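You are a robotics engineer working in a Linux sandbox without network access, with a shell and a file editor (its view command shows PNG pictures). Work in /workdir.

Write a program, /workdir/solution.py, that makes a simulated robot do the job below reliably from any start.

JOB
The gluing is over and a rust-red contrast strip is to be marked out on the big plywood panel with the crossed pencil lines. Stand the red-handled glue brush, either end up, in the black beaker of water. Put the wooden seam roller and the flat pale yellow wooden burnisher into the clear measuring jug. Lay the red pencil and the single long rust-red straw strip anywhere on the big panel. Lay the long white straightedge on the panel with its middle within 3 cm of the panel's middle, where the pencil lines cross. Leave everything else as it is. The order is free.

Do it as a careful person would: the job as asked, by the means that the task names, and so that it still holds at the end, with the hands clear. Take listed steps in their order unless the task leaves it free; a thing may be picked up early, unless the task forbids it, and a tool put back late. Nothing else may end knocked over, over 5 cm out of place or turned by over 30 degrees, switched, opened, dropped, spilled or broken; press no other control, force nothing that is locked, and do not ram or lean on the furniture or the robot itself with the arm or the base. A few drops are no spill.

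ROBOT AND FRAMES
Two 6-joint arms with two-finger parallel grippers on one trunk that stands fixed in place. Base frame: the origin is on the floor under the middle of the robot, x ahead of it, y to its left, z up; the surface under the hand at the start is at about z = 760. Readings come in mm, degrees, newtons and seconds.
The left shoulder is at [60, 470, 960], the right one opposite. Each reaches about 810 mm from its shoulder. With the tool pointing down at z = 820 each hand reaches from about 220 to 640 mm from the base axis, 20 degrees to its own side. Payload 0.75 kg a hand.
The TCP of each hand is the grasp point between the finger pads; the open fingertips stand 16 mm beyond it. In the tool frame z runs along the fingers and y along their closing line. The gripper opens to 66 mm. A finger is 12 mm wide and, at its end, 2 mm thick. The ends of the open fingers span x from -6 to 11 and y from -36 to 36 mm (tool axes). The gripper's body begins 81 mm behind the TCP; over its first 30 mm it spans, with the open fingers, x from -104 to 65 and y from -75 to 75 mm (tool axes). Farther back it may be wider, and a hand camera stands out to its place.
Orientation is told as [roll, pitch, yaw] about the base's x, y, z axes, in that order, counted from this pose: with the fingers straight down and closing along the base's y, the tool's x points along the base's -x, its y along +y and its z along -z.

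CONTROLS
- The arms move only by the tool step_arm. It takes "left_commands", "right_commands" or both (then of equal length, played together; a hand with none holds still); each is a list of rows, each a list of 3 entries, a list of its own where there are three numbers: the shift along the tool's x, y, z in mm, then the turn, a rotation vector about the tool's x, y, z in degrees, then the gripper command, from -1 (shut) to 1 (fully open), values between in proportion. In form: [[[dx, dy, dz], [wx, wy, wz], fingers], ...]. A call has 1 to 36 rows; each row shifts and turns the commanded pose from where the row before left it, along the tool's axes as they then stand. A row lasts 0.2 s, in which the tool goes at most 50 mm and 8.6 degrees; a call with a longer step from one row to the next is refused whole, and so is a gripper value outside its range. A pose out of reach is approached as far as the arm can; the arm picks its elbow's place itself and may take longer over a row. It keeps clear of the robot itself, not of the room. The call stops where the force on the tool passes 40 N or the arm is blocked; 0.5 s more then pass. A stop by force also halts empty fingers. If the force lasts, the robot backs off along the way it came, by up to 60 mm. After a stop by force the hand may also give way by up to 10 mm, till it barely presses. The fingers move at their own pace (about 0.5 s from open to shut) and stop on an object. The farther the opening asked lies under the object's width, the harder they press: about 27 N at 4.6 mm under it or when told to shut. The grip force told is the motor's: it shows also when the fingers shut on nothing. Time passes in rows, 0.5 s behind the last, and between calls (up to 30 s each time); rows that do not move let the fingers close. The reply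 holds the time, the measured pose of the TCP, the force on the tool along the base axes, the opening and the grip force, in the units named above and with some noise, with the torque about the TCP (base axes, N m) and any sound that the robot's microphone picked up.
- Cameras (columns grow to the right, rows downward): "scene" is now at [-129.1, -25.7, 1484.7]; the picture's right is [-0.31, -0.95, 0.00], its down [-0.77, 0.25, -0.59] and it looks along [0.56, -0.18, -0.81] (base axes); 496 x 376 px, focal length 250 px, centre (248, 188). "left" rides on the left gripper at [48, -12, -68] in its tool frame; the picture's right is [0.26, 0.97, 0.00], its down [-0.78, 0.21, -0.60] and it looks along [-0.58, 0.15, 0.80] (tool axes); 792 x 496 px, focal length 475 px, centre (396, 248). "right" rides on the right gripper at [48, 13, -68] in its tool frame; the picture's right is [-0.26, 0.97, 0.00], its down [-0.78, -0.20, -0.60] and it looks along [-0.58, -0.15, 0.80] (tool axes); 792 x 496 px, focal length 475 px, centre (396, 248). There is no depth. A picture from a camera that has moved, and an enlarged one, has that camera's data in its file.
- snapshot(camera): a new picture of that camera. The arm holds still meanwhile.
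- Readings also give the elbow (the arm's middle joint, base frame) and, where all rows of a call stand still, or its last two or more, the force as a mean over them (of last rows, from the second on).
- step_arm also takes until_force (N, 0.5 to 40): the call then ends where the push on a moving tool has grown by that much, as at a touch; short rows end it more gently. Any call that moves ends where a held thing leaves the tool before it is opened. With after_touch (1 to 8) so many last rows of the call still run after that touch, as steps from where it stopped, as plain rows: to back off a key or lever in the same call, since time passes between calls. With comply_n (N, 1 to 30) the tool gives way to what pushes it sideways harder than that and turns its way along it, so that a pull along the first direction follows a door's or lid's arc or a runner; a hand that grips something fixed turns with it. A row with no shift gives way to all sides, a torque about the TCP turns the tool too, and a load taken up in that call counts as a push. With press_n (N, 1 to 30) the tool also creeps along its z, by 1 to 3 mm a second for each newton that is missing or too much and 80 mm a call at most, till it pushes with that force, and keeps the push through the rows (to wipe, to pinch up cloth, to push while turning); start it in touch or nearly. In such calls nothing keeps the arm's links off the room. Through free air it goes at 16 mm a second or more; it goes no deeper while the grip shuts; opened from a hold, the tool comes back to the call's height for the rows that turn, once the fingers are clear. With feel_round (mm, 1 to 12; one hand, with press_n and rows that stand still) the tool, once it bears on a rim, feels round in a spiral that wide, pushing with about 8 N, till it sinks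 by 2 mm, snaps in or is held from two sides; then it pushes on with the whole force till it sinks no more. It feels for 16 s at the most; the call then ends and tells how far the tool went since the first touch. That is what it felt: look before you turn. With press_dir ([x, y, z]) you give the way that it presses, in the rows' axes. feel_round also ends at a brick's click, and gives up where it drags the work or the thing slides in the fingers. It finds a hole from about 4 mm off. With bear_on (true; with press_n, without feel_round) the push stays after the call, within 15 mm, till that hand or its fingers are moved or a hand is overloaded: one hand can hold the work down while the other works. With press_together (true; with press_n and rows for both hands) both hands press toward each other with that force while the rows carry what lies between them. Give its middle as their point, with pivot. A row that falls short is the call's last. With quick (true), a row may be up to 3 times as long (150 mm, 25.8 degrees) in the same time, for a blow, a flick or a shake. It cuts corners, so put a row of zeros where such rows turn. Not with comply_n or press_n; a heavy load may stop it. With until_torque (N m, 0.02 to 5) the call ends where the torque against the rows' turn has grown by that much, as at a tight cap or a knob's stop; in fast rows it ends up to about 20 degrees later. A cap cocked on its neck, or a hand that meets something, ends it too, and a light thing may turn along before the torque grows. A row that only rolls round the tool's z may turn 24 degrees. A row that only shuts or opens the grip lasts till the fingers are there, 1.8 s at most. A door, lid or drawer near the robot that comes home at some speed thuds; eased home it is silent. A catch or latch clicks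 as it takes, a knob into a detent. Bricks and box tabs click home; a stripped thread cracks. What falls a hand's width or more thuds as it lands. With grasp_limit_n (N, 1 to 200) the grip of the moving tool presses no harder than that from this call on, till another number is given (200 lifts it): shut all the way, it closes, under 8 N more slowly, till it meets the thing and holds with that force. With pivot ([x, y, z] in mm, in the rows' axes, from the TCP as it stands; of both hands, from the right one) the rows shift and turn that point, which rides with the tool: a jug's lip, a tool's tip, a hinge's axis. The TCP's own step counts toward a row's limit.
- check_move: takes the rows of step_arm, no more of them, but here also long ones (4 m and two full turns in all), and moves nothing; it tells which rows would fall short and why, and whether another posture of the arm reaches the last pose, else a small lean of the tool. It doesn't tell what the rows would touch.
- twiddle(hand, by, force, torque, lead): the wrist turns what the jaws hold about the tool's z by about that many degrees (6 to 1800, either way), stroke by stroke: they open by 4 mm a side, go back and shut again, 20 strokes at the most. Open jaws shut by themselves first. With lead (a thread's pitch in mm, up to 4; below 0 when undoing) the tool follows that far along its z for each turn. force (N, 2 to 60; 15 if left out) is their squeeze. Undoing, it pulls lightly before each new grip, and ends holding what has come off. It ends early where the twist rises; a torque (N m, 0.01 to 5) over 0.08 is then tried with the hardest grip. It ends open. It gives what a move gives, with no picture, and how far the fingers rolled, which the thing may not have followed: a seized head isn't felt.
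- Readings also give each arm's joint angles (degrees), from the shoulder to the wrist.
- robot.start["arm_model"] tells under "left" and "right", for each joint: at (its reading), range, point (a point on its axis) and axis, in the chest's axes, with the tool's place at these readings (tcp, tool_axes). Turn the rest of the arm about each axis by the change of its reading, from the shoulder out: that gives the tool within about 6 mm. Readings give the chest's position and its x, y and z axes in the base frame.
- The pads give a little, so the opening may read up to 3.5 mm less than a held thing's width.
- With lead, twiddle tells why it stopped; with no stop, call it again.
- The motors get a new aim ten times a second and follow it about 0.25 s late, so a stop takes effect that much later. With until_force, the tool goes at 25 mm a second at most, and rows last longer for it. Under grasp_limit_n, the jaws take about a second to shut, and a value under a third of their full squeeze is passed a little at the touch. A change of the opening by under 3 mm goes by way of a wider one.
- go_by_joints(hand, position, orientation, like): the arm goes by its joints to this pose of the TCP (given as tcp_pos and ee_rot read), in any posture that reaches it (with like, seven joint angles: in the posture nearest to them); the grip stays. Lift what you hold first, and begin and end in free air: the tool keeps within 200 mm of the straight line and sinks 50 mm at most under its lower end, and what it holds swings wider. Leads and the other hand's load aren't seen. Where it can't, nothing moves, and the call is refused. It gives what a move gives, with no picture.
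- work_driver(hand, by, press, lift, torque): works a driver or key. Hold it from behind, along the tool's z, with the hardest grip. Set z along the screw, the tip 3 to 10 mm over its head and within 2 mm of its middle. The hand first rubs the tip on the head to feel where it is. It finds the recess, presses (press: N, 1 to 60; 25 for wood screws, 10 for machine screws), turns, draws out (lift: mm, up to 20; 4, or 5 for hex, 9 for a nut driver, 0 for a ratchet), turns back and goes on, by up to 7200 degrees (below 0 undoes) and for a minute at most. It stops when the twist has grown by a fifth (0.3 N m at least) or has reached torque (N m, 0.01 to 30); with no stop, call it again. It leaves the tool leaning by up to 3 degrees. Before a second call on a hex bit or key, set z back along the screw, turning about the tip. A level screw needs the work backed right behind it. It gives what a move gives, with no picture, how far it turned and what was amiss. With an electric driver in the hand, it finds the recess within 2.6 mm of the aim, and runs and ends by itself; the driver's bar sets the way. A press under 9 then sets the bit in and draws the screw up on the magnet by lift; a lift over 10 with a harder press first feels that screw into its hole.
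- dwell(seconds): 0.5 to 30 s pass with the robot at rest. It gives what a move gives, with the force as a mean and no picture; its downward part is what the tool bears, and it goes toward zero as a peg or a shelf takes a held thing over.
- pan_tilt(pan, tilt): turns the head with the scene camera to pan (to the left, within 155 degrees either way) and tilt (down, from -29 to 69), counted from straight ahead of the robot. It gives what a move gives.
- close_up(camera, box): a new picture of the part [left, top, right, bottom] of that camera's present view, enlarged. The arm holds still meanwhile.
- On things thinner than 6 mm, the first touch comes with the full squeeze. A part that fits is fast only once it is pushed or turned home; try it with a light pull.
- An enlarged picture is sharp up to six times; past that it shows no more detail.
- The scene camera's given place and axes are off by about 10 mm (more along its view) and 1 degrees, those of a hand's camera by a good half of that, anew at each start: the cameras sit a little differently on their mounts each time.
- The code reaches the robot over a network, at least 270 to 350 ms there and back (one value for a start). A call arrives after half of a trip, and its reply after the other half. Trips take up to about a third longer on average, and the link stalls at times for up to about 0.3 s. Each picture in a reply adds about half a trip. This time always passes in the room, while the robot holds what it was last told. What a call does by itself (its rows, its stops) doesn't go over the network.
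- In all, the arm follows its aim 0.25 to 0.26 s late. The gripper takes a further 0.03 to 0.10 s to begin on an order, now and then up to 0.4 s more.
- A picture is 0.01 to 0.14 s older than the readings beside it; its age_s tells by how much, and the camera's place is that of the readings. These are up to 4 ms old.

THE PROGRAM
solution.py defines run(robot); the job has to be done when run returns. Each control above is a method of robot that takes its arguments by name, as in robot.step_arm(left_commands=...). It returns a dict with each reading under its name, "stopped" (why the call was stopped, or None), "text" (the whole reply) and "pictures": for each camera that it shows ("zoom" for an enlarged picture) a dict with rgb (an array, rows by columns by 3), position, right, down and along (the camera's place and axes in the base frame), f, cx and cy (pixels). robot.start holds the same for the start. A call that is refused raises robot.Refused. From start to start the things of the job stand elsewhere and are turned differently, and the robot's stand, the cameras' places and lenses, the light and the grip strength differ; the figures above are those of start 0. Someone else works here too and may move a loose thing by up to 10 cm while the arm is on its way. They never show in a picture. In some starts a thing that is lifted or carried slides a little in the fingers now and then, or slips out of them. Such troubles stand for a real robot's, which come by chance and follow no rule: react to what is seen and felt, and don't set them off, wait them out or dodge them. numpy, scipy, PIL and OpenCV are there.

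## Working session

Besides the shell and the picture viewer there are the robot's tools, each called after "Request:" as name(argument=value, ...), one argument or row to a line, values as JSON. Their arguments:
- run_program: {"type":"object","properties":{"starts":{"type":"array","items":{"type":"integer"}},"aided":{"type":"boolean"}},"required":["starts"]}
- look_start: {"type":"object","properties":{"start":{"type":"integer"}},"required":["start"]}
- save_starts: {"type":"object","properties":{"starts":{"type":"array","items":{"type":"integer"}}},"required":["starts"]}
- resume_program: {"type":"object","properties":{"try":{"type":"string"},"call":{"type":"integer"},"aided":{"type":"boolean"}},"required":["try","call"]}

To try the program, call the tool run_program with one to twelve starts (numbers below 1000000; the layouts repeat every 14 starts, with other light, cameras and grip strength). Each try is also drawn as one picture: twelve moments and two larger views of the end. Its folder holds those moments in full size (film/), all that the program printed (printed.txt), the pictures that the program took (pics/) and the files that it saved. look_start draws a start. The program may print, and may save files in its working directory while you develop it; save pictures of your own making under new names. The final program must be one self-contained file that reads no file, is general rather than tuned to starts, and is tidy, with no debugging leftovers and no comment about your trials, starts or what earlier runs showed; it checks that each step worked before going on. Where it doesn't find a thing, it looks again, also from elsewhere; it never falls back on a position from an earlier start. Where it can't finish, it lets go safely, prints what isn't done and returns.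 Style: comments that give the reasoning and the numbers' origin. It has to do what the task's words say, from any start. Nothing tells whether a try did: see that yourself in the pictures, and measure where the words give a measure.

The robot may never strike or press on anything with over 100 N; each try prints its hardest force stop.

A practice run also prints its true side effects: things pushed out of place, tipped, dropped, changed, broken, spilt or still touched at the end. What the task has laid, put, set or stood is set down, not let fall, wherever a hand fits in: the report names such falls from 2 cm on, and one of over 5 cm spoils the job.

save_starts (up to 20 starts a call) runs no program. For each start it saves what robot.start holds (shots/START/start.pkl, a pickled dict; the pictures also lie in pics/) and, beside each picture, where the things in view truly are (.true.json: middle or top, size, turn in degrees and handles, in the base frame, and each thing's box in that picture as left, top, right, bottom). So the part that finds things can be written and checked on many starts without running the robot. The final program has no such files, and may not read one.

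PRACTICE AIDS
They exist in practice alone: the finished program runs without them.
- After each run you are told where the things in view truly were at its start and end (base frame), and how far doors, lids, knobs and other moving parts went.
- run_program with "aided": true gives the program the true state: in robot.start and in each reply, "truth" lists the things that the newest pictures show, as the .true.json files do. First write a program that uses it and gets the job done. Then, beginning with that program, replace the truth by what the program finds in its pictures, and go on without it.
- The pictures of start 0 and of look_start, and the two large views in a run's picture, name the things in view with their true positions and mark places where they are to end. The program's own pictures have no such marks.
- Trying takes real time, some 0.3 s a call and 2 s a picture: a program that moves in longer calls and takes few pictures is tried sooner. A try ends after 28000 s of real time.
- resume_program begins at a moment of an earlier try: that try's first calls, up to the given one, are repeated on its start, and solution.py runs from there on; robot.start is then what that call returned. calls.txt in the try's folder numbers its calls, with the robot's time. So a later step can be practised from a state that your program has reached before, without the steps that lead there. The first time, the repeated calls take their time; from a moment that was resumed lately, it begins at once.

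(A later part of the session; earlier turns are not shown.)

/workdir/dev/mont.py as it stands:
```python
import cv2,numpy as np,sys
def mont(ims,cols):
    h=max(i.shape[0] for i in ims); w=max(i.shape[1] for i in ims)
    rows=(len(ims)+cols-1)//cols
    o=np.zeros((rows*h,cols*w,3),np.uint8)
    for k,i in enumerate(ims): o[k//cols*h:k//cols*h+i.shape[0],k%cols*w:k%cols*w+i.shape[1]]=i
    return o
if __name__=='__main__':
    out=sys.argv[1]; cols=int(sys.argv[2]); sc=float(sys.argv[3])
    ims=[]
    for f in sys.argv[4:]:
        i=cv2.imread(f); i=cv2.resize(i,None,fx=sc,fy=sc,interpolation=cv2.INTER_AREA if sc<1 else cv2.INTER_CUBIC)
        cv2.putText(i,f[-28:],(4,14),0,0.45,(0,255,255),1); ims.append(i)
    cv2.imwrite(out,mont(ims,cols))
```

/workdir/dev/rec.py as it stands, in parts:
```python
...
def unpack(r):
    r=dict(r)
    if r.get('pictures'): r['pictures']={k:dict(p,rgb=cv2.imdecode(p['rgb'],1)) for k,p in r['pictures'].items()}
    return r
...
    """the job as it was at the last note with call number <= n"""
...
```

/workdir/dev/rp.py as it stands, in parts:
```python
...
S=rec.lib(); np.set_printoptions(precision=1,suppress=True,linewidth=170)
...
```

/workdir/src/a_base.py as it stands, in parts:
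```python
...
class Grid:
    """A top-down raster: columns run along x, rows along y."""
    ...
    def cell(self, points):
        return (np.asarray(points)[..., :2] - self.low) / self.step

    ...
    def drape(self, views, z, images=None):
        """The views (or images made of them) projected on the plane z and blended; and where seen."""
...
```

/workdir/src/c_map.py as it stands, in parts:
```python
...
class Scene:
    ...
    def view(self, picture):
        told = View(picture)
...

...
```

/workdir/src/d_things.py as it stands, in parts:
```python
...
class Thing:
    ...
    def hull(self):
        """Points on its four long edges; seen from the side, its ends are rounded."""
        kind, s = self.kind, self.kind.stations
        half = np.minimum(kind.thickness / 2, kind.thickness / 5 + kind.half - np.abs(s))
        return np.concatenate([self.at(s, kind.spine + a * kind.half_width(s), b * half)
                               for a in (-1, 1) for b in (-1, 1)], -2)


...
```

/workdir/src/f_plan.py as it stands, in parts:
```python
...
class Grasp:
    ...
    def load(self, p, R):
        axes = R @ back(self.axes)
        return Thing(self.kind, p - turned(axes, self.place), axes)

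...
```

```bash
cd /workdir; cat src/g_job.py; cat dev/rec.py
```

```text
# ---------------------------------------------------------------- the job

VESSEL_FOR = {ROLLER: JUG, BURNISHER: JUG, BRUSH: BEAKER}
# The tools are cleared off first. Of the things to be laid, the longer need the more room.
ORDER = [ROLLER, BURNISHER, BRUSH, STRAIGHTEDGE, STRAW, PENCIL]
GOOD = 6.0                     # a plan with this much room is taken without weighing the others
MOST_TRIES = 9                 # for each thing
VESSEL_SEEN = 0.22             # a vessel's circles score 0.3 to 0.5, chance likenesses under 0.15


class Job:
    def __init__(self, robot):
        self.arm = arm = Arm(robot)
        withdraw_left_hand(robot)
        arm.swing(arm.joints(*PARKED))
        for pan, tilt in ((-12, 48), (-20, 52), (-4, 44)):     # the first centres the right arm's reach
            self.scene = Scene(robot, pan, tilt)
            views = self.scene.survey()
            self.panel = self.scene.find_panel(views, levelling=True)
            if self.panel:
                break
        else:
            raise Setback('the panel is not to be seen')
        calibration = Calibration(arm, [self.scene.view(view.picture) for view in views])
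        calibration.run()
        arm.swing(arm.joints(*PARKED))
        self.hand_views = [arm.view(shot) for shot in calibration.shots]
        self.things, self.clutter = {}, np.zeros((0, 3))       # what lies on the bench, as last seen
        self.held = None           # the grasp on what is in the hand
        self.above = None          # the free pose from which the hand has gone down among things
        self.tries = dict.fromkeys(KINDS, 0)
        self.moved = dict.fromkeys(KINDS, 0)       # in what order; of two things the one moved later lies on top
        self.doubted = None        # the last thing that the hand camera did not see where the head had
        self.fallen = set()        # what has slipped out is set down anew, wherever it has landed

    # ------------------------------------------------------------ looking

    def space(self, without=None):
        # The straw is too flat to be in the fingers' way.
        points = [thin_out(thing.hull(), 5) for kind, thing in self.things.items() if kind not in (without, STRAW)]
        points += [part for vessel in (JUG, BEAKER) if vessel.xy is not None
                   for part in (vessel.points(), vessel.content_points())]
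        return Space(self.arm, self.panel, np.concatenate(points + [self.clutter]))

    def look(self):
        """Finds everything afresh; for what the head camera misses, the hand goes looking."""
        if length(self.arm.pose[0] - PARKED[0]) > 30:
            self.travel(*PARKED)
        views = self.scene.survey()
        self.panel = self.scene.find_panel(views) or self.panel
        loose = [kind for kind in ORDER if kind not in JUG.contents and kind not in BEAKER.contents]
        last, self.things = self.things, find_things(views, self.panel, loose)
        note('things', [[k, t.score] for k, t in self.things.items()])
        for vessel in (JUG, BEAKER):
            self.locate(vessel, views)
        self.clutter = find_clutter(views, self.hand_views, self.panel, self.things.values(), (JUG, BEAKER))
        for kind in loose:
            if self.tries[kind] >= MOST_TRIES:
                continue
            if kind is STRAW:
                found = self.look_for_straw(views, last.get(STRAW))
            else:
                found = (kind in self.things or self.look_for(kind)
                         or kind in VESSEL_FOR and self.look_into(VESSEL_FOR[kind], kind))
            if not found:
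                self.tries[kind] += MOST_TRIES / 2     # so that the search is not made for ever
        self.clutter = find_clutter(views, self.hand_views, self.panel, self.things.values(), (JUG, BEAKER))

    def locate(self, vessel, views):
        xy, score = vessel.find([views])
        if score < VESSEL_SEEN:
            self.hand_views = list(self.look_round())
            xy, score = max((vessel.find([[view]]) for view in self.hand_views), key=lambda found: found[1])
        note('vessel', vessel, xy, score)
        if score < VESSEL_SEEN:
            raise Setback('the %s is not to be seen' % vessel.name)
        before, vessel.xy = vessel.xy, xy
        for thing in vessel.contents.values():
            thing.middle[:2] += xy - before
        if vessel is JUG and (before is None or length(xy - before) > 10):
            vessel.spout = vessel.find_spout(views + self.hand_views)

    def look_from(self, p, R):
        self.travel(p, R)
        self.arm.grip(FULL_OPENING)
        return self.arm.view(self.arm.shoot())

    def look_round(self):
        for p, *orientation in Calibration.POSES:
            yield self.look_from(np.array(p, float), pointing(*orientation))

    def look_for(self, kind):
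        """Whether the hand camera finds the thing on the bench, and again from straight above."""
        kinds = {kind}.union(*(pair for pair in LOOK_ALIKES if kind in pair))
        for view in self.look_round():
            thing = find_things([view], self.panel, kinds).get(kind)
            note('look for', kind, thing and thing.score)
            if thing:
                # What stands in a vessel seems to lie somewhere else in each view.
                thing = refine(thing, [self.look_from(*plan_view(self.space(), thing.middle))], self.panel)
                note('again', thing.score)
                if thing.score > FOUND:
                    self.things[kind] = thing
                    return True
        return False

    def look_for_straw(self, views, last):
        """Whether it is found from end to end, if need be with the hand camera's help."""
        straw = trace_straw([views], self.panel)
        if straw is None and any(self.on_straw(kind) for kind in self.things):
            return True            # its outline will do till it is uncovered
        guess = self.things.pop(STRAW, last)
        halves = guess.at(np.array([-70, 70])) if guess else []
        more = chain((self.look_from(*plan_view(self.space(), half)) for half in halves), self.look_round())
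        viewpoints = [views]
        while straw is None and (view := next(more, None)):
            viewpoints.append([view])
            straw = trace_straw(viewpoints, self.panel)
        note('straw', len(viewpoints), straw and [straw.middle, straw.yaw, self.panel.inset(straw.hull()).min()])
        if straw:
            self.things[STRAW] = straw
        return straw is not None

    def look_into(self, vessel, kind):
        """Whether the thing stands in the vessel, as seen from above and from the head."""
        middle = at_height(vessel.xy, vessel.rim - 20)
        views = [self.look_from(*plan_view(self.space(), middle))]
        self.travel(*PARKED)
        views.append(self.scene.look(middle, 170))
        thing = find_standing(kind, vessel, views)
        if thing.score < 0.4:      # it may be seen end-on, or be hidden by what else is in there
            note('unsure', kind, thing.score)
            views.append(self.look_from(*plan_view(self.space(), middle, views)))
            self.travel(*PARKED)
            thing = find_standing(kind, vessel, views)
        note('standing', kind, thing.score, thing.middle - at_height(vessel.xy, 0))
        if thing.score > 0.2:      # what is not there scores about 0
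            vessel.contents[kind] = thing
        return kind in vessel.contents

    def has_stayed(self, vessel):
        """Whether the head still sees the vessel where it was; if the hand hides it, the hand steps aside."""
        for aside in (False, True):
            if aside:
                self.travel(*PARKED)
            view = self.arm.hide_from(self.scene.look(at_height(vessel.xy, TABLE + 40), 220))
            xy, score = vessel.find([[view]], vessel.xy - 60, vessel.xy + 60)
            note('vessel', vessel, xy - vessel.xy, score)
            if score > VESSEL_SEEN:
                if length(xy - vessel.xy) < 3:
                    return True
                self.locate(vessel, [view])
                return False
        self.locate(vessel, self.scene.survey())
        return False

    def is_done(self, kind):
        if kind in VESSEL_FOR:
            return kind in VESSEL_FOR[kind].contents
        thing = self.things.get(kind)
        if thing is None or kind in self.fallen:
            return False
        if kind is STRAIGHTEDGE:       # 30 mm are allowed, and its middle is known to about 5
            return length(thing.middle[:2] - self.panel.middle) < 20
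        if kind is STRAW and self.tries[kind] < 3 and min(map(self.from_straw, KINDS)) < -2:
            return False           # an end propped on something is worth another pinch or two
        return self.panel.inset(thing.hull()).min() > -3

    def from_straw(self, kind):
        """How far the thing is from the straw as seen from above; below 0 if they cross."""
        if kind is STRAW or not {kind, STRAW} <= set(self.things):
            return FAR
        return Space(self.arm, self.panel, self.things[STRAW].hull()).thing_room(self.things[kind], flat=True)

    def on_straw(self, kind):
        """Whether the thing lies on a straw that has yet to be moved."""
        return self.moved[kind] >= self.moved[STRAW] and self.from_straw(kind) < 1 and not self.is_done(STRAW)

    # ------------------------------------------------------------ choosing

    def plan_laying(self, thing, **grasps):
        """Clear of the other things, and of the places that longer ones will need."""
        space = self.space(thing.kind)
        taken = [np.zeros((0, 3))] + [other.hull() for kind, other in self.things.items() if kind is not thing.kind]
        if thing.kind in (PENCIL, STRAW):
            for kind in ORDER[ORDER.index(STRAIGHTEDGE):ORDER.index(thing.kind)]:
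                if kind in self.things and not self.is_done(kind):
                    later = plan_laying(self.space(kind), self.things[kind], np.concatenate(taken), anywhere=True)
                    taken.append(later.goal.hull())
        return plan_laying(space, thing, np.concatenate(taken), **grasps)

    def plan(self, thing):
        vessel = VESSEL_FOR.get(thing.kind)
        if vessel is None:
            return self.plan_laying(thing)
        space = self.space(thing.kind)
        direct = plan_standing(space, thing, vessel)
        note('direct', thing.kind, direct.room, direct.x)
        if direct.room >= GOOD or self.tries[thing.kind] > MOST_TRIES - 2:
            return direct
        # It may lie badly for the grasp that would suit the vessel; then it is first laid down anew.
        best = plan_standing(space, thing, vessel, anywhere=True)
        turning = self.plan_laying(thing, then=best.grasp)
        note('ideal', best.room, best.x, 'turning', turning.room)
        turning.room = min(turning.room, best.room - 1)
        return turning if turning.room > direct.room else direct

    def choose(self):
        """The next thing to do, or None."""
        plans = []
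        covering = [kind for kind in ORDER if self.on_straw(kind) and self.tries[kind] < MOST_TRIES]
        for kind in ORDER:
            thing = self.things.get(kind)
            if thing and (kind in covering or not self.is_done(kind)) and self.tries[kind] < MOST_TRIES:
                if kind is STRAW and covering:
                    continue
                plans.append(self.plan(thing))
                note('plan', kind, plans[-1].room, plans[-1].x)
                # The roller's wheel is hard to get past a burnisher that is already in the jug.
                if plans[-1].room >= (LEAST + 1 if kind is ROLLER else GOOD):
                    break
        return max((plan for plan in plans if plan.room >= LEAST), key=lambda plan: plan.room, default=None)

    # ------------------------------------------------------------ moving things

    def travel(self, p, R):
        self.rise()
        space = self.space(self.held and self.held.kind)
        self.arm.swing(*space.route(self.arm.joints(p, R), self.held))

    def hover(self, p, R, height):
        """To that height above a pose. The last of the way is downward, which takes up the joints' play."""
        self.travel(p + (height + 12) * UP, R)
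        self.above = (p + (height + 6) * UP, R)
        self.arm.slide(p + height * UP, R)
        note('hover', self.arm.pose[0] - p - height * UP)

    def descend(self, p, R, *heights):
        for height in heights:
            miss = self.arm.slide(p + height * UP, R)
            note('miss', height, miss)
            if miss[2] > 9:        # more than friction explains
                raise Setback('something is in the way')

    def rise(self):
        """Back up from among the things, the way the hand came."""
        above, self.above = self.above, None
        if above:
            self.arm.slide(*above, free=False)

    def pinch(self, p, R):
        """Takes up the straw: the tips touch the bench lightly, and fold it into a ridge between them."""
        arm = self.arm
        before, z = arm.push, arm.pose[0][2]
        for step in range(1, 10):      # 1.5 mm more press the tips on by about 3.5 N
            arm.follow([arm.joints(at_height(p[:2], z - 1.5 * step), R)])
            note('touch', arm.pose[0][2] - p[2], arm.push - before)
            if arm.push > before + 3 and arm.pose[0][2] < p[2] + 4:
                break
        # A hard pinch would kink it, so the force is only raised while the tips stick on the bench.
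        for force in (5, 9, 15, 25):
            arm.grip(0, grasp_limit_n=force)
            note('pinch', force, arm.opening)
            if arm.opening < 4:
                break

    def correction(self, thing, grasp):
        """From just above, the hand sees more exactly where the thing is, and if it has been moved."""
        # The straw is not searched along its length, as a twist in it looks like an end.
        seen = refine(thing, [self.arm.view(self.arm.shoot())], self.panel, share=0.1, slide=thing.kind is not STRAW)
        along, across, _ = (grasp.tool(seen)[0] - grasp.tool(thing)[0]) @ thing.axes
        note('seen', thing.kind, seen.score, along, across, wrap(seen.yaw - thing.yaw))
        in_line = seen.score > 0.25 and abs(across) < 7 and abs(wrap(seen.yaw - thing.yaw)) < 8
        if not (in_line and abs(along) < 12):
            # Glare can mislead this camera; the head is believed if it finds the same place again.
            doubted, self.doubted = self.doubted, thing
            if not (doubted and doubted.kind is thing.kind and length(doubted.middle - thing.middle) < 3):
                raise Setback('the %s is not where it was seen' % thing.kind.name)
            along, across = 0, across * in_line
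        self.doubted = None
        # The hand sees one end at most, so it has little say along the thing.
        return at_height(thing.axes[:2, :2] @ [np.clip(along, -3, 3), across], 0)

    def pick(self, plan):
        arm, grasp, thing, kind = self.arm, plan.grasp, plan.thing, plan.thing.kind
        self.tries[kind] += 1
        p, R = grasp.tool(thing)
        arm.grip(grasp.opening)
        self.hover(p, R, HOVER - 10)
        p = p + self.correction(thing, grasp)
        if kind is PENCIL and self.on_straw(kind):
            # The tips meet the bench about 1.5 mm sooner than reckoned, and would take the straw too.
            p = p + 1.5 * UP
        self.descend(p, R, 14, 6)
        if kind is STRAW:
            self.pinch(p, R)
        else:
            arm.slide(p, R, free=False)
            note('miss', 0, arm.pose[0] - p)
            arm.grip(0, grasp_limit_n=200)
        note('grip', arm.opening, grasp.width)
        # Folded, the straw is about 1.5 thick. The pads give by up to 3.5 mm, and the other things taper.
        least, most = (0.6, 6) if kind is STRAW else (0.5 * grasp.width - 1, grasp.width + 5)
        if not least < arm.opening < most:
            arm.grip(grasp.opening, grasp_limit_n=200)
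            raise Setback('the fingers did not close on the %s' % kind.name)
        self.held = grasp
        self.moved[kind] = max(self.moved.values()) + 1
        self.above = (p + (HOVER + kind.droop) * UP, R)
        self.rise()
        self.check_grip()

    def check_grip(self):
        """Raises if the thing is gone. Else notes how it is held now, and tells if that has changed."""
        arm, before = self.arm, self.held
        if arm.opening < 0.6:
            self.held = None
            self.fallen.add(before.kind)
            raise Setback('the %s slipped out' % before.kind.name)
        if before.kind not in VESSEL_FOR:
            return False
        p, R = arm.pose
        views = [arm.view(arm.shoot(), masked=False), arm.hide_from(self.scene.look(before.load(p, R).middle, 130))]
        now = find_grasp(before, p, R, views)
        slid = length(now.load(p, R).hull() - before.load(p, R).hull()).max()
        note('slid', slid, arm.opening)
        if slid > 6:
            self.held = now
        return slid > 6

    def let_go(self):
        self.arm.grip(self.held.width + 2 * LET_GO, grasp_limit_n=200)
        self.held = None

    def lay(self, plan):
        arm, kind = self.arm, plan.thing.kind
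        p, R = plan.grasp.tool(plan.goal)
        self.hover(p, R, HOVER + kind.droop - 10)
        self.check_grip()
        self.descend(p, R, 20, 8)
        arm.slide(p - UP, R, free=False)
        note('miss', 0, arm.pose[0] - p)
        if arm.opening < 0.6:
            self.check_grip()
        self.let_go()
        self.fallen.discard(kind)
        self.things[kind] = plan.goal
        self.rise()

    def stand(self, plan):
        arm, kind, vessel = self.arm, plan.thing.kind, plan.vessel
        p, R = plan.grasp.tool(plan.goal)
        top = vessel.content_points()[:, 2].max(initial=vessel.rim)
        rise = top + 15 - plan.goal.hull()[:, 2].min()
        self.hover(p, R, rise)
        if not self.has_stayed(vessel):
            raise Setback('the %s is no longer where it was' % vessel.name)
        if not self.above:
            self.hover(p, R, rise)
        if self.check_grip():
            raise Setback('the %s slid in the fingers' % kind.name)
        self.descend(p, R, rise - 40, 0.4 * rise, 12)
        arm.slide(p, R, free=False)
        note('miss', 0, arm.pose[0] - p)
        self.let_go()
        del self.things[kind]
        # First back along the fingers, so that they do not lift it again.
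        self.above = (p - 35 * R[:, 2] + 60 * UP, R)
        arm.slide(p - 35 * R[:, 2], R, mm=8, free=False)
        if not self.look_into(vessel, kind):
            raise Setback('the %s is not to be seen in the %s' % (kind.name, vessel.name))

    def put(self, plan):
        """Takes the thing in the hand to its goal; after a slide or a setback by a new plan."""
        thing, vessel = plan.thing, plan.vessel
        for attempt in range(6):
            try:
                if attempt == 5:       # back where it came from
                    plan = Plan(thing, self.held, thing, [LEAST])
                elif attempt or self.held is not plan.grasp:
                    if vessel and attempt < 3:
                        plan = plan_standing(self.space(thing.kind), thing, vessel, self.held)
                    if not vessel or attempt >= 3 or plan.room < LEAST:
                        plan = self.plan_laying(thing, held=self.held)
                    note('replan', plan.room, plan.x)
                if plan.room >= LEAST:
                    return self.stand(plan) if plan.vessel else self.lay(plan)
            except Setback as setback:
                if not self.held:
                    raise
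                note('SETBACK', setback)
                self.arm.dwell()
                self.check_grip()
        raise Setback('there is nowhere to put the %s' % thing.kind.name)

    def set_down(self):
        """The last resort: lowers what is held as far as there is room under it, and lets go."""
        p, R = self.arm.pose
        space = self.space(self.held.kind)
        places = p - np.arange(0, 500, 2)[:, None] * UP
        load = self.held.load(places, R)
        hull = load.hull()
        room = np.minimum.reduce([space.hand_room(places, R, 0, self.arm.opening), space.thing_room(load),
                                  (hull[..., 2] - self.panel.floor(hull)).min(-1)])
        self.above = self.above or (p, R)
        try:
            self.arm.slide(places[np.argmax(room < 1)], R, free=False)
        finally:
            self.let_go()

    def step(self):
        """Looks, and moves one thing. Tells whether there was one to move."""
        if self.held:
            self.set_down()
        self.look()
        plan = self.choose()
        if plan:
            try:
                self.pick(plan)
            except Setback:
                if not self.held:      # once it is in the hand, it has to be put somewhere
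                    raise
            self.put(plan)
        return plan is not None

    def finish(self):
        if self.held:
            self.set_down()
        self.travel(*PARKED)


def note(*a):
    pass


def run(robot):
    job = None
    try:
        job = Job(robot)
        for _ in range(30):            # a job without setbacks takes eight or nine steps
            try:
                if not job.step():
                    break
            except Setback as setback:
                print('Looking again:', setback)
                note('SETBACK', setback)
        job.finish()
    except Setback as setback:
        print('Giving up:', setback)
    left = [kind.name for kind in ORDER if not (job and job.is_done(kind))]
    print('Not done: ' + ', '.join(left) if left else 'All six things are in their places.')
import pickle,cv2,numpy as np,glob,os
def pack(r):
    r=dict(r)
    if r.get('pictures'): r['pictures']={k:dict(p,rgb=cv2.imencode('.png',p['rgb'])[1]) for k,p in r['pictures'].items()}
    return r
def unpack(r):
    r=dict(r)
    if r.get('pictures'): r['pictures']={k:dict(p,rgb=cv2.imdecode(p['rgb'],1)) for k,p in r['pictures'].items()}
    return r
class Rec:
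    def __init__(s,robot):
        s.r=robot; s.start=robot.start; s.Refused=robot.Refused; s.f=open('rec.pkl','wb'); s.n=0; pickle.dump(('start',{},pack(robot.start)),s.f)
    def __getattr__(s,name):
        def call(**k):
            r=getattr(s.r,name)(**k); s.n+=1; s.last=r; pickle.dump((name,k,pack(r)),s.f); s.f.flush(); return r
        return call
def load(d):
    out=[]; f=open(d+'/rec.pkl','rb')
    while True:
        try: out.append(pickle.load(f))
        except EOFError: return out
class End(BaseException): pass
class Replay:
    class Refused(Exception): pass
    def __init__(s,d): s.log=load(d); s.start=unpack(s.log[0][2]); s.n=0
    def __getattr__(s,name):
        def call(**k):
            s.n+=1
            if s.n>=len(s.log): raise End('end of record')
            if s.log[s.n][0]!=name: raise End(f'diverged at {s.n}: {name} vs {s.log[s.n][0]}')
            s.last=unpack(s.log[s.n][2]); return s.last
        return call
def source(): return ''.join(open(f).read() for f in sorted(glob.glob('/workdir/src/*.py')))
def lib():
    import types,sys; m=sys.modules['sol']=types.ModuleType('sol'); open('/tmp/sol_%d.py'%os.getpid(),'w').write(source()); exec(compile(source(),'/tmp/sol_%d.py'%os.getpid(),'exec'),m.__dict__); return m
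def fmt(a):
    if hasattr(a,'name'): return a.name.split()[-1][:8]
    if isinstance(a,(np.ndarray,list,tuple)): return '['+' '.join(fmt(v) for v in a)+']'
    if isinstance(a,(float,np.floating)): return ('%.2f' if abs(a)<1 else '%.1f' if abs(a)<20 else '%.0f')%a
    return str(a)
def devrun(robot):
    S=lib(); r=Rec(robot); f=open('notes.txt','w')
    def note(*a): f.write('%d '%r.n+' '.join(fmt(v) for v in a)+'\n'); f.flush()
    S.note=note; S.run(r)
class Hybrid:
    """replays the first n calls of a record, then goes live (and records the whole)"""
    def __init__(s,robot,d,n):
        s.old=Replay(d); s.live=robot; s.upto=n; s.start=s.old.start; s.Refused=robot.Refused
    def __getattr__(s,name):
        return getattr(s.old if s.old.n<s.upto else s.live,name)
def snap(S,job):
    arm={k:v for k,v in job.arm.__dict__.items() if k!='robot'}
    rest={k:v for k,v in job.__dict__.items() if k not in('arm','scene','hand_views')}
    return dict(arm=arm,job=rest,scene=(job.scene.rise,job.scene.tilt),vessels=[(V.xy,V.spout,V.contents) for V in (S.JUG,S.BEAKER)])
def pickler(S,f):
    class P(pickle.Pickler):
        def persistent_id(s,o): return ('k',o.name) if isinstance(o,S.Kind) else ('v',o.name) if isinstance(o,S.Vessel) else None
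    return P(f)
def unpickler(S,f):
    class U(pickle.Unpickler):
        def persistent_load(s,i): return next(o for o in S.KINDS+[S.JUG,S.BEAKER] if o.name==i[1])
    return U(f)
def hook(S,r,where='.'):
    f=open(where+'/notes.txt','w'); g=open(where+'/state.pkl','wb'); box={}
    def note(*a):
        f.write('%d '%r.n+' '.join(fmt(v) for v in a)+'\n'); f.flush()
        fr=sys._getframe(1)
        while fr and not isinstance(fr.f_locals.get('self',fr.f_locals.get('job')),S.Job): fr=fr.f_back
        if fr and a[0] in('things','plan','replan','held','standing','SETBACK','seen','grip'):
            job=fr.f_locals.get('self',fr.f_locals.get('job'))
            if hasattr(job,'things'): pickler(S,g).dump((r.n,a[0],snap(S,job))); g.flush()
    S.note=note
import sys
def devrun(robot):
    S=lib(); r=Rec(robot); open('src.py','w').write(source()); hook(S,r); S.run(r)
def states(S,d):
    f=open(d+'/state.pkl','rb'); out=[]
    while True:
        try: out.append(unpickler(S,f).load())
        except EOFError: return out
def restore(S,d,n,robot=None,tag=None,log=None,wb=True):
    """the job as it was at the last note with call number <= n"""
    log=log or load(d); st=[s for s in states(S,d) if s[0]<=n and (tag is None or s[1]==tag)][-1][2]
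    job=S.Job.__new__(S.Job); job.__dict__.update(st['job']); job.arm=S.Arm.__new__(S.Arm); job.arm.__dict__.update(st['arm'],robot=robot)
    job.scene=S.Scene.__new__(S.Scene); job.scene.robot=robot; job.scene.rise,job.scene.tilt=st['scene']
    job.scene.whole=next(unpack(r)['pictures']['scene'] for nm,k,r in log if nm=='snapshot' and k['camera']=='scene')
    job.scene.gains=1.0; job.arm.gains=1.0
    if wb: job.scene.gains=S.white_balance([job.scene.view(unpack(r)['pictures']['zoom']) for nm,k,r in [e for e in log if e[0]=='close_up'][:6]])
    for V,s in zip((S.JUG,S.BEAKER),st['vessels']): V.xy,V.spout,V.contents=s
    shots=[]; arm=job.arm; job.tries=getattr(job,'tries',None) or job.picks
    for nm,k,r in log[:50]:
        if nm=='snapshot' and k['camera']=='right' and len(shots)<11:
            pic=unpack(r)['pictures']['right']; told=S.View(pic); R=told.axes@arm.mount[1].T
            shots.append((pic,S.inverse(told.place-R@arm.mount[0],R),66.))
    if wb: arm.gains=S.white_balance([arm.view(s) for s in shots])
    job.hand_views=[arm.view(s) for s in shots]
    return job
```

View /workdir/runs/027_start234/film.png

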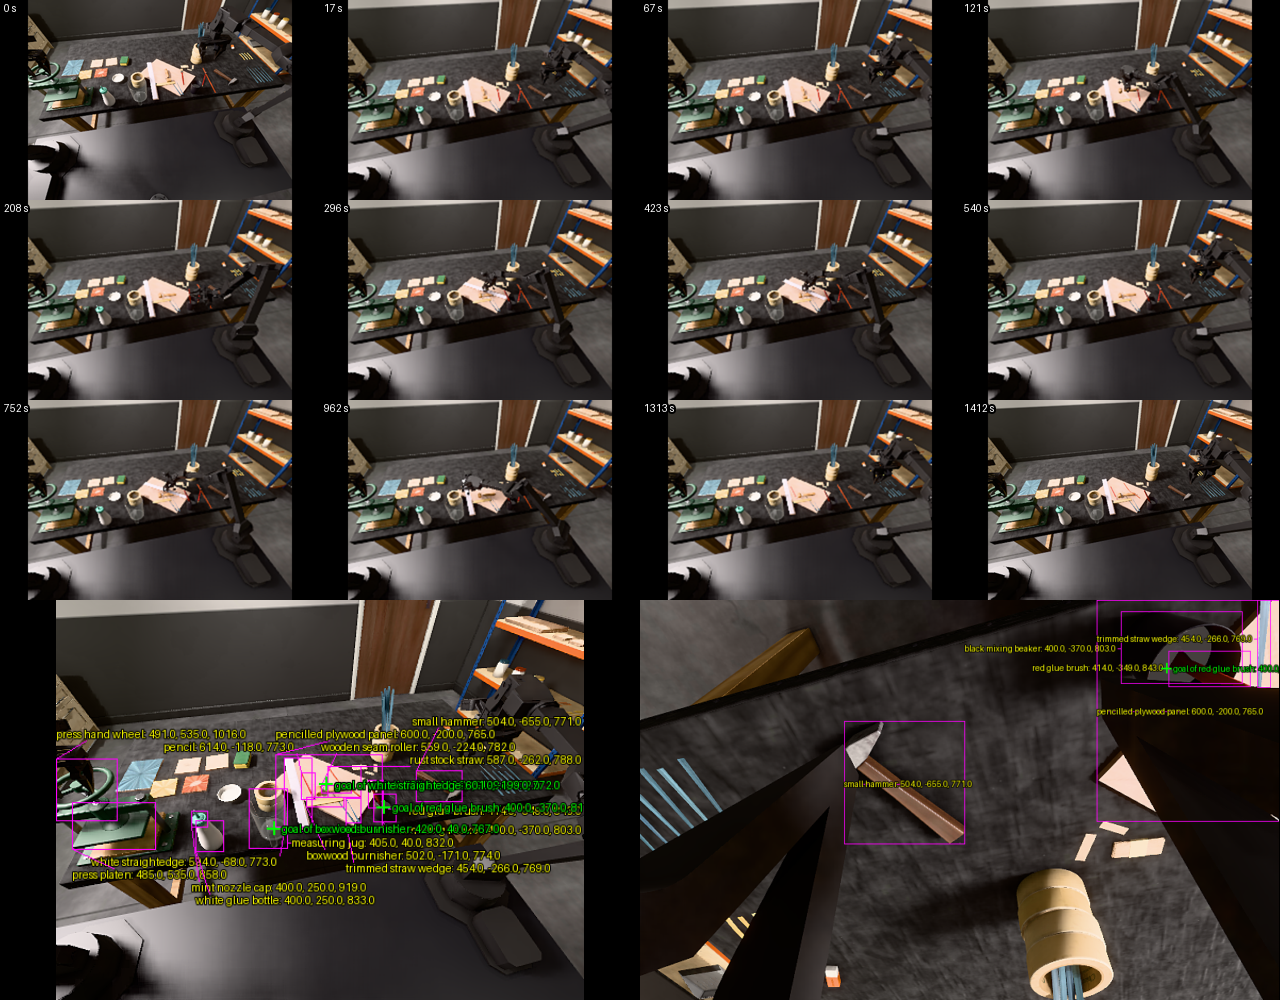

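```bash
cd /workdir; cat dev/rp.py dev/col3.py dev/wb.py; cat runs/027_start234/calls.txt | sed -n 60,76p; cat src/c_map.py
```

```text
"""replay a run with the current source up to the end of the record (or call n); returns job"""
import sys,os; sys.path.insert(0,'/workdir/dev')
import rec,numpy as np,cv2,pickle
from mont import mont
from vis import show
S=rec.lib(); np.set_printoptions(precision=1,suppress=True,linewidth=170)
def base(d):
    """job after calibration, cached"""
    f=d+'/job.pkl'; r=rec.Replay(d)
    if os.path.exists(f):
        job,n=pickle.load(open(f,'rb')); r.n=n
    else:
        job=S.Job(r); job.arm.robot=job.scene.robot=None; pickle.dump((job,r.n),open(f,'wb'))
    job.arm.robot=job.scene.robot=r
    return job,r
def shot(job,r,i):
    """hand view of call i"""
    pic=rec.unpack(r.log[i][2])['pictures']['right']; told=S.View(pic); arm=job.arm
    R=told.axes@arm.mount[1].T; q=S.inverse(told.place-R@arm.mount[0],R)
    op=next(r.log[j][2]['right_opening'] for j in range(i,-1,-1) if 'right_opening' in r.log[j][2])
    v=arm.view((pic,q,op)); v.q=q; v.opening=op; return v
def zoom(job,r,i): return job.scene.view(rec.unpack(r.log[i][2])['pictures']['zoom'])
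def draw(v,*sets):
    im=np.ascontiguousarray(v.rgb[...,::-1]); cols=[(0,255,0),(255,0,255),(255,255,0),(0,255,255)]
    for k,P in enumerate(sets):
        for u in v.pixel(np.reshape(P,(-1,3))).clip(-999,9999): cv2.circle(im,tuple(np.rint(u).astype(int)),2 if im.shape[1]>600 else 1,cols[k%4],-1)
    return im
def truth(r,i,name): return next((t for t in r.log[i][2].get('truth',[]) if name in t['name']),None)
import sys,glob; sys.path.insert(0,'/workdir/dev')
from rp import *
def med(v,P):
    px=v.pixel(P); ok=v.margin(px)>4
    if ok.sum()<60: return '      -      '
    c=np.median(v.rgb[tuple(np.rint(px[ok]).astype(int).T[::-1])],0); return '%3d %.2f %.2f'%(c[0],c[1]/c[0],c[2]/c[0])
for d in sys.argv[1:]:
    log=rec.load(d); sts=rec.states(S,d); n=next(s[0] for s in sts if s[1]=='plan'); job=rec.restore(S,d,n,tag='plan',log=log,wb=0); arm=job.arm
    g=S.Grid(S.BENCH_LOW,S.BENCH_HIGH,5); ins=job.panel.inset(g.xy); P=S.at_height(g.xy[ins>10],S.PANEL); B=S.at_height(g.xy[(ins<-20)&(g.xy[...,0]>300)&(g.xy[...,1]<0)],S.TABLE)
    print(d)
    for i,(nm,k,r) in enumerate(log[:100]):
        if nm in('close_up','snapshot'):
            pic=list(rec.unpack(r)['pictures'].values())[0]
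            if k['camera']=='scene': v=job.scene.view(pic)
            else:
                told=S.View(pic); R=told.axes@arm.mount[1].T; v=arm.view((pic,S.inverse(told.place-R@arm.mount[0],R),66.))
            if i<42 or k['camera']=='right' or 'ply' and med(v,P).strip()!='-': print(i,nm[:4],k['camera'][:2],med(v,P),'|',med(v,B),'| mean',v.rgb.mean((0,1)).astype(int))
import sys,glob; sys.path.insert(0,'/workdir/dev')
from rp import *
def med(views,P):
    out=[]
    for v in views:
        px=v.pixel(P); ok=v.margin(px)>4
        if ok.any(): out.append(v.rgb[tuple(np.rint(px[ok]).astype(int).T[::-1])])
    return np.median(np.concatenate(out),0)
for d in sorted(glob.glob('/workdir/runs/019_start*')+glob.glob('/workdir/runs/02[02]_start*'))[int(sys.argv[1])::2]:
    log=rec.load(d); sts=rec.states(S,d); n0=sts[0][0]; n=next(s[0] for s in sts if s[1]=='plan')
    out=[d[-2:]]
    for wb in (0,1):
        job=rec.restore(S,d,n,tag='plan',log=log,wb=wb); S.STRAW.bend_to(0*S.STRAW.spine)
        views=[job.scene.view(rec.unpack(log[j][2])['pictures']['zoom']) for j in range(n0-5,n0+1)]
        th=S.find_things(views,job.panel); cl=S.find_clutter(views,job.hand_views,job.panel,th.values(),(S.JUG,S.BEAKER))
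        out+=[' '.join('%2d'%(100*th[k].score if k in th else 0) for k in S.KINDS),'v %2d %2d'%tuple(100*V.find([views])[1] for V in(S.JUG,S.BEAKER)),'c %4d'%len(cl),'|']
    g=S.Grid(S.BENCH_LOW,S.BENCH_HIGH,6); P=S.at_height(g.xy[job.panel.inset(g.xy)>10],S.PANEL)
    print(*out,med(views,P).astype(int),med(job.hand_views,P).astype(int),flush=True)
60 123.5 s close_up
61 126.1 s step_arm
62 127.5 s step_arm
63 129.1 s step_arm
64 131.0 s step_arm
65 133.2 s step_arm
66 139.0 s step_arm
67 139.4 s close_up
68 140.0 s close_up
69 140.6 s close_up
70 141.2 s close_up
71 141.8 s close_up
72 142.5 s close_up
73 174.2 s step_arm
74 178.1 s step_arm
75 179.8 s step_arm
76 180.3 s snapshot

# ---------------------------------------------------------------- the map and the arm's errors

class Scene:
    """The head camera, with its pose corrected on the panel."""

    def __init__(self, robot, pan, tilt):
        self.robot = robot
        self.rise, self.tilt, self.gains = 0.0, np.eye(3), 1.0
        # The head stays like this throughout, so that one correction holds for all pictures.
        robot.pan_tilt(pan=pan, tilt=tilt)
        self.whole = robot.snapshot(camera='scene')['pictures']['scene']
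        self.gains = white_balance(self.survey())

    def view(self, picture):
        told = View(picture)
        return View(picture, told.place + self.rise * UP, self.tilt @ told.axes, self.gains)

    def look(self, point, half_width=200):
        whole = self.view(self.whole)
        h, w = whole.rgb.shape[:2]
        half = whole.f * half_width / ((point - whole.place) @ whole.axes[:, 2]) * np.array([1, h / w])
        middle = np.clip(whole.pixel(point), half, np.array([w, h]) - half - 1)
        box = [int(round(v)) for v in np.r_[middle - half, middle + half]]
        return self.view(self.robot.close_up(camera='scene', box=box)['pictures']['zoom'])

    def survey(self):
        """Six overlapping close-ups of the bench, about 1 mm to the pixel."""
        return [self.look(np.array([x, y, TABLE]))
                for x, ys in ((400, (-550, -240, 70)), (690, (-590, -270, 50))) for y in ys]

    def find_panel(self, views, levelling=False):
        """The panel, or None. When `levelling`, its size and right angles tell this camera's height and tilt."""
        grid = Grid(BENCH_LOW, BENCH_HIGH, 4)
        rgb, seen = grid.drape(views, PANEL)
        r, g, b = rgb.transpose(2, 0, 1)
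        vote = -1.0 * (seen & (rgb.mean(2) < 110))
        vote[(r > 150) & (b > 0.62 * r) & (b < 0.93 * r) & (g - b < 0.62 * (r - b))] = 1
        best = (-np.inf,)
        for angle in range(0, 180, 2):
            shape = np.zeros((131, 131), np.float32)
            for rim, value in ((12, -0.7), (0, 1)):
                size = tuple((np.array(PANEL_HALF) + rim) * 2 / grid.step)
                corners = np.rint(16 * cv2.boxPoints(((65, 65), size, angle))).astype(np.int32)
                cv2.fillConvexPoly(shape, corners, value, shift=4)
            score = cv2.filter2D(vote.astype(np.float32), -1, shape, borderType=cv2.BORDER_CONSTANT)
            best = max(best, (score.max(), cv2.minMaxLoc(score)[3], angle))
        x = np.r_[grid.place(best[1]), best[2], 0, 0, 0]       # middle, angle, rise, two tilts
        for reach in (30, 18, 10, 8):
            rays, sides = panel_edges([self.view(v.picture) for v in views], x[:2], x[2], reach)
            if np.bincount(sides, minlength=4).min() < (3 if reach < 15 else 0) or len(sides) < 40:
                return None
            if levelling:
                origin, rays, spread = View(self.whole).place, rays @ self.tilt, [20, 2, 2] if reach < 15 else [3, 0.2, 0.2]
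            else:
                origin, spread = views[0].place, 0.001

            def misfit(x):
                edge = along_ray(origin + x[3] * UP, rays @ turn([x[4], x[5], 0]).T, PANEL)[:, :2]
                out = ((edge - x[:2]) * unit(x[2] + 90 * sides)).sum(1) - np.take(PANEL_HALF, sides % 2)
                return np.r_[out, x[3:] / spread]

            x = least_squares(misfit, x, loss='soft_l1', f_scale=0.5).x
            if levelling:
                self.rise, self.tilt = x[3], turn([x[4], x[5], 0])
        return Panel(x[:2], x[2])


class Panel:
    def __init__(self, middle, angle):
        self.middle, self.angle = middle, angle

    def inset(self, points):
        """How far points lie inside the panel's edge; below 0 outside."""
        own = (np.asarray(points)[..., :2] - self.middle) @ np.array([unit(self.angle), unit(self.angle + 90)]).T
        return (np.array(PANEL_HALF) - np.abs(own)).min(-1)

    def floor(self, points):
        return np.where(self.inset(points) > 0, PANEL, TABLE)


def panel_edges(views, middle, angle, reach):
    """Rays through the panel's top edge, where bare wood gives way to the dark bench, and their sides."""
    rays, sides = [], []
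    across = np.arange(-reach, reach, 0.25)
    for side in range(4):
        out, along = unit(angle + 90 * side), unit(angle + 90 * side + 90)
        stations = np.arange(12 - PANEL_HALF[1 - side % 2], PANEL_HALF[1 - side % 2] - 11, 6)
        points = at_height(middle + out * (PANEL_HALF[side % 2] + across[:, None])
                           + along * stations[:, None, None], PANEL)
        for view in views:
            pixels = view.pixel(points)
            colours = sample(view.rgb.astype(np.float32), pixels)
            for i in np.nonzero((view.margin(pixels) > 2).all(1))[0]:
                level = colours[i].mean(1)
                wood = np.median(level[:12])
                r, _, b = colours[i, :12].mean(0)
                if wood < 120 or level[:12].std() > 6 or level[-8:].mean() > 0.45 * wood or not 0.6 < b / r < 0.93:
                    continue
                # The first fall in brightness is the top edge; the plywood's side may follow it.
                near = np.abs(np.arange(len(level)) - np.argmax(level < 0.86 * wood)) <= 6
                weight = np.clip(-np.gradient(level), 0, None) ** 2 * near
                rays.append(weight @ points[i] / weight.sum() - view.place)
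                sides.append(side)
    return np.array(rays), np.array(sides, int)


def bench_grain(grid, views):
    """The dark bench top's mottling at unit contrast, and where it is to be seen."""
    rgb, seen = grid.drape(views, TABLE, [blur(v.rgb, 1.1) for v in views])
    bare = seen & ~grow((np.ptp(rgb, axis=2) > 22) | (rgb.mean(2) > 115), 5 / grid.step)
    # Seen at less than 30 degrees the mottling is too smeared to match.
    bare &= length(grid.xy - views[0].place[:2]) < 1.8 * (views[0].place[2] - TABLE)

    def mean(image, mm):
        return blur(image * bare, mm / grid.step) / (blur(bare, mm / grid.step) + 1e-4)

    level = np.log(rgb.mean(2) + 4)
    detail = mean(level, 1.5) - mean(level, 12)
    return (detail / np.sqrt(mean(detail ** 2, 18) + 1e-5) * bare).astype(np.float32), bare


class Calibration:
    """Fits the arm's error model so that the hand camera sees the bench as the map has it."""

    # TCP, then the arguments of pointing(). These poses bend every joint both ways and show
    # the bench from all sides; the fingertips stay over 220 mm above it.
    POSES = [((330, -520, 1050), 0, 0, 0), ((520, -350, 1010), -80, 25, 60), ((470, -200, 1020), -25, 25, -10),
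             ((410, -130, 1030), 25, 0, 0), ((340, -30, 1040), 55, 10, 100), ((450, -40, 1010), 140, 25, 60),
             ((300, -230, 1060), 95, 0, 0), ((520, -430, 1010), 150, 10, 0), ((400, -580, 1010), 75, 20, -60),
             ((300, -330, 1010), -15, 20, 130), ((330, -420, 1000), -60, 0, 0)]

    def __init__(self, arm, views):
        self.arm = arm
        self.grid = Grid(np.array(BENCH_LOW) - 100, np.array(BENCH_HIGH) + 100, 2)
        self.grain, self.bare = bench_grain(self.grid, views)
        self.shots, self.pairs = [], []

    def match(self, shot, half, reach):
        """Pixels of a shot, and the places on the map where their patches of bench lie."""
        view = self.arm.view(shot)
        grain, bare = bench_grain(self.grid, [view])
        seen, found = [], []
        edge = half + reach
        for y in range(edge, self.grid.shape[0] - edge, 12):
            for x in range(edge, self.grid.shape[1] - edge, 12):
                patch = np.s_[y - half:y + half + 1, x - half:x + half + 1]
                if not bare[y, x] or bare[patch].mean() < 0.6 or self.bare[patch].mean() < 0.4:
                    continue
                score = cv2.matchTemplate(self.grain[y - edge:y + edge + 1, x - edge:x + edge + 1],
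                                          grain[patch], cv2.TM_CCORR_NORMED)
                _, peak, _, (i, j) = cv2.minMaxLoc(score)
                if peak < 0.35 or not (0 < i < 2 * reach and 0 < j < 2 * reach):
                    continue
                fine = [(a - c) / (2 * (a - 2 * b + c) - 1e-9) for a, b, c in (score[j, i - 1:i + 2], score[j - 1:j + 2, i])]
                middle = np.argwhere(bare[patch]).mean(0)[::-1] + [x - half, y - half]
                seen.append(middle)
                found.append(middle + [i - reach, j - reach] + fine)
        if len(seen) < 10:
            return None
        seen, found = self.grid.place(seen), self.grid.place(found)
        # True matches all agree on one mapping of the plane.
        agree = cv2.findHomography(seen, found, cv2.RANSAC, 3.0 if reach > 10 else 1.5)[1]
        if agree is None or agree.sum() < 10:
            return None
        agree = agree[:, 0] > 0
        return shot[1], view.ray(view.pixel(at_height(seen[agree], TABLE))) @ view.axes, found[agree]

    def misses(self, errors, pair):
        q, rays, found = pair
        place, axes = self.arm.camera_pose(q, errors)
        return along_ray(place, rays @ axes.T, TABLE)[:, :2] - found

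    def fit(self, scale):
        """Returns how many shots the model explains to 1.5 mm."""
        def misfit(errors):
            # The patches of one shot overlap and share its errors, so a shot counts as about 20 of them.
            each = [self.misses(errors, pair).ravel() * min(1, np.sqrt(20 / len(pair[2]))) for pair in self.pairs]
            return np.concatenate(each + [0.5 * errors / Arm.SPREAD])

        self.arm.errors = least_squares(misfit, self.arm.errors, loss='cauchy', f_scale=scale).x
        return sum(np.median(length(self.misses(self.arm.errors, pair))) < 1.5 for pair in self.pairs)

    def solve(self):
        # The first search covers the 6 degrees that the hand may be off; later ones only refine.
        for half, reach, scale in ((22, 26, 5.0), (20, 12, 2.0), (16, 4, 0.7)):
            self.pairs = [pair for pair in (self.match(shot, half, reach) for shot in self.shots) if pair]
            good = self.fit(scale) if self.pairs else 0
        return good

    def run(self):
        for shift in ((0, 0, 0), (-30, 25, 30)):       # a second round, from elsewhere, if need be
            for p, *orientation in self.POSES:
                self.arm.swing(self.arm.joints(np.add(p, shift), pointing(*orientation)))
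                self.shots.append(self.arm.shoot())
            self.arm.gains = self.arm.gains * white_balance([self.arm.view(shot) for shot in self.shots])
            if self.solve() >= 6:
                return
        raise Setback('the hand camera could not be matched to the bench')
```

```bash
cd /workdir; cat > dev/t234.py <<'E'
import sys; sys.path.insert(0,'/workdir/dev')
from rp import *
d=sys.argv[1]; log=rec.load(d); ims=[]
for n in map(int,sys.argv[2:]):
    job=rec.restore(S,d,n,tag='plan',log=log)
    print('gains',job.scene.gains,job.arm.gains)
    views=[job.scene.view(rec.unpack(log[j][2])['pictures']['zoom']) for j in range(n-5,n+1)]
    g=S.Grid((280,-480),(860,120),0.9); rgb=g.drape(views,S.PANEL)[0].astype(np.uint8); a=np.ascontiguousarray(rgb[...,::-1]); b=a.copy()
    cl=job.clutter
    for p in cl[np.argsort(cl[:,2])]:
        h=p[2]-769; c=(0,255,0) if h<6 else (0,255,255) if h<16 else (0,0,255) if h<40 else (255,0,255)
        cv2.circle(b,tuple(np.rint(g.cell(p)).astype(int)),2,c,-1)
    for t in job.things.values():
        for p in t.hull(): cv2.circle(b,tuple(np.rint(g.cell(p)).astype(int)),1,(255,0,0),-1)
    ims.append(np.hstack([a[::-1],b[::-1]]))
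cv2.imwrite('view/a.png',np.vstack(ims))
E
python dev/t234.py runs/027_start234 45 72
```

```text
gains [1.2 1.  0.9] [1. 1. 1.]
gains [1.2 1.  0.9] [1. 1. 1.]
```

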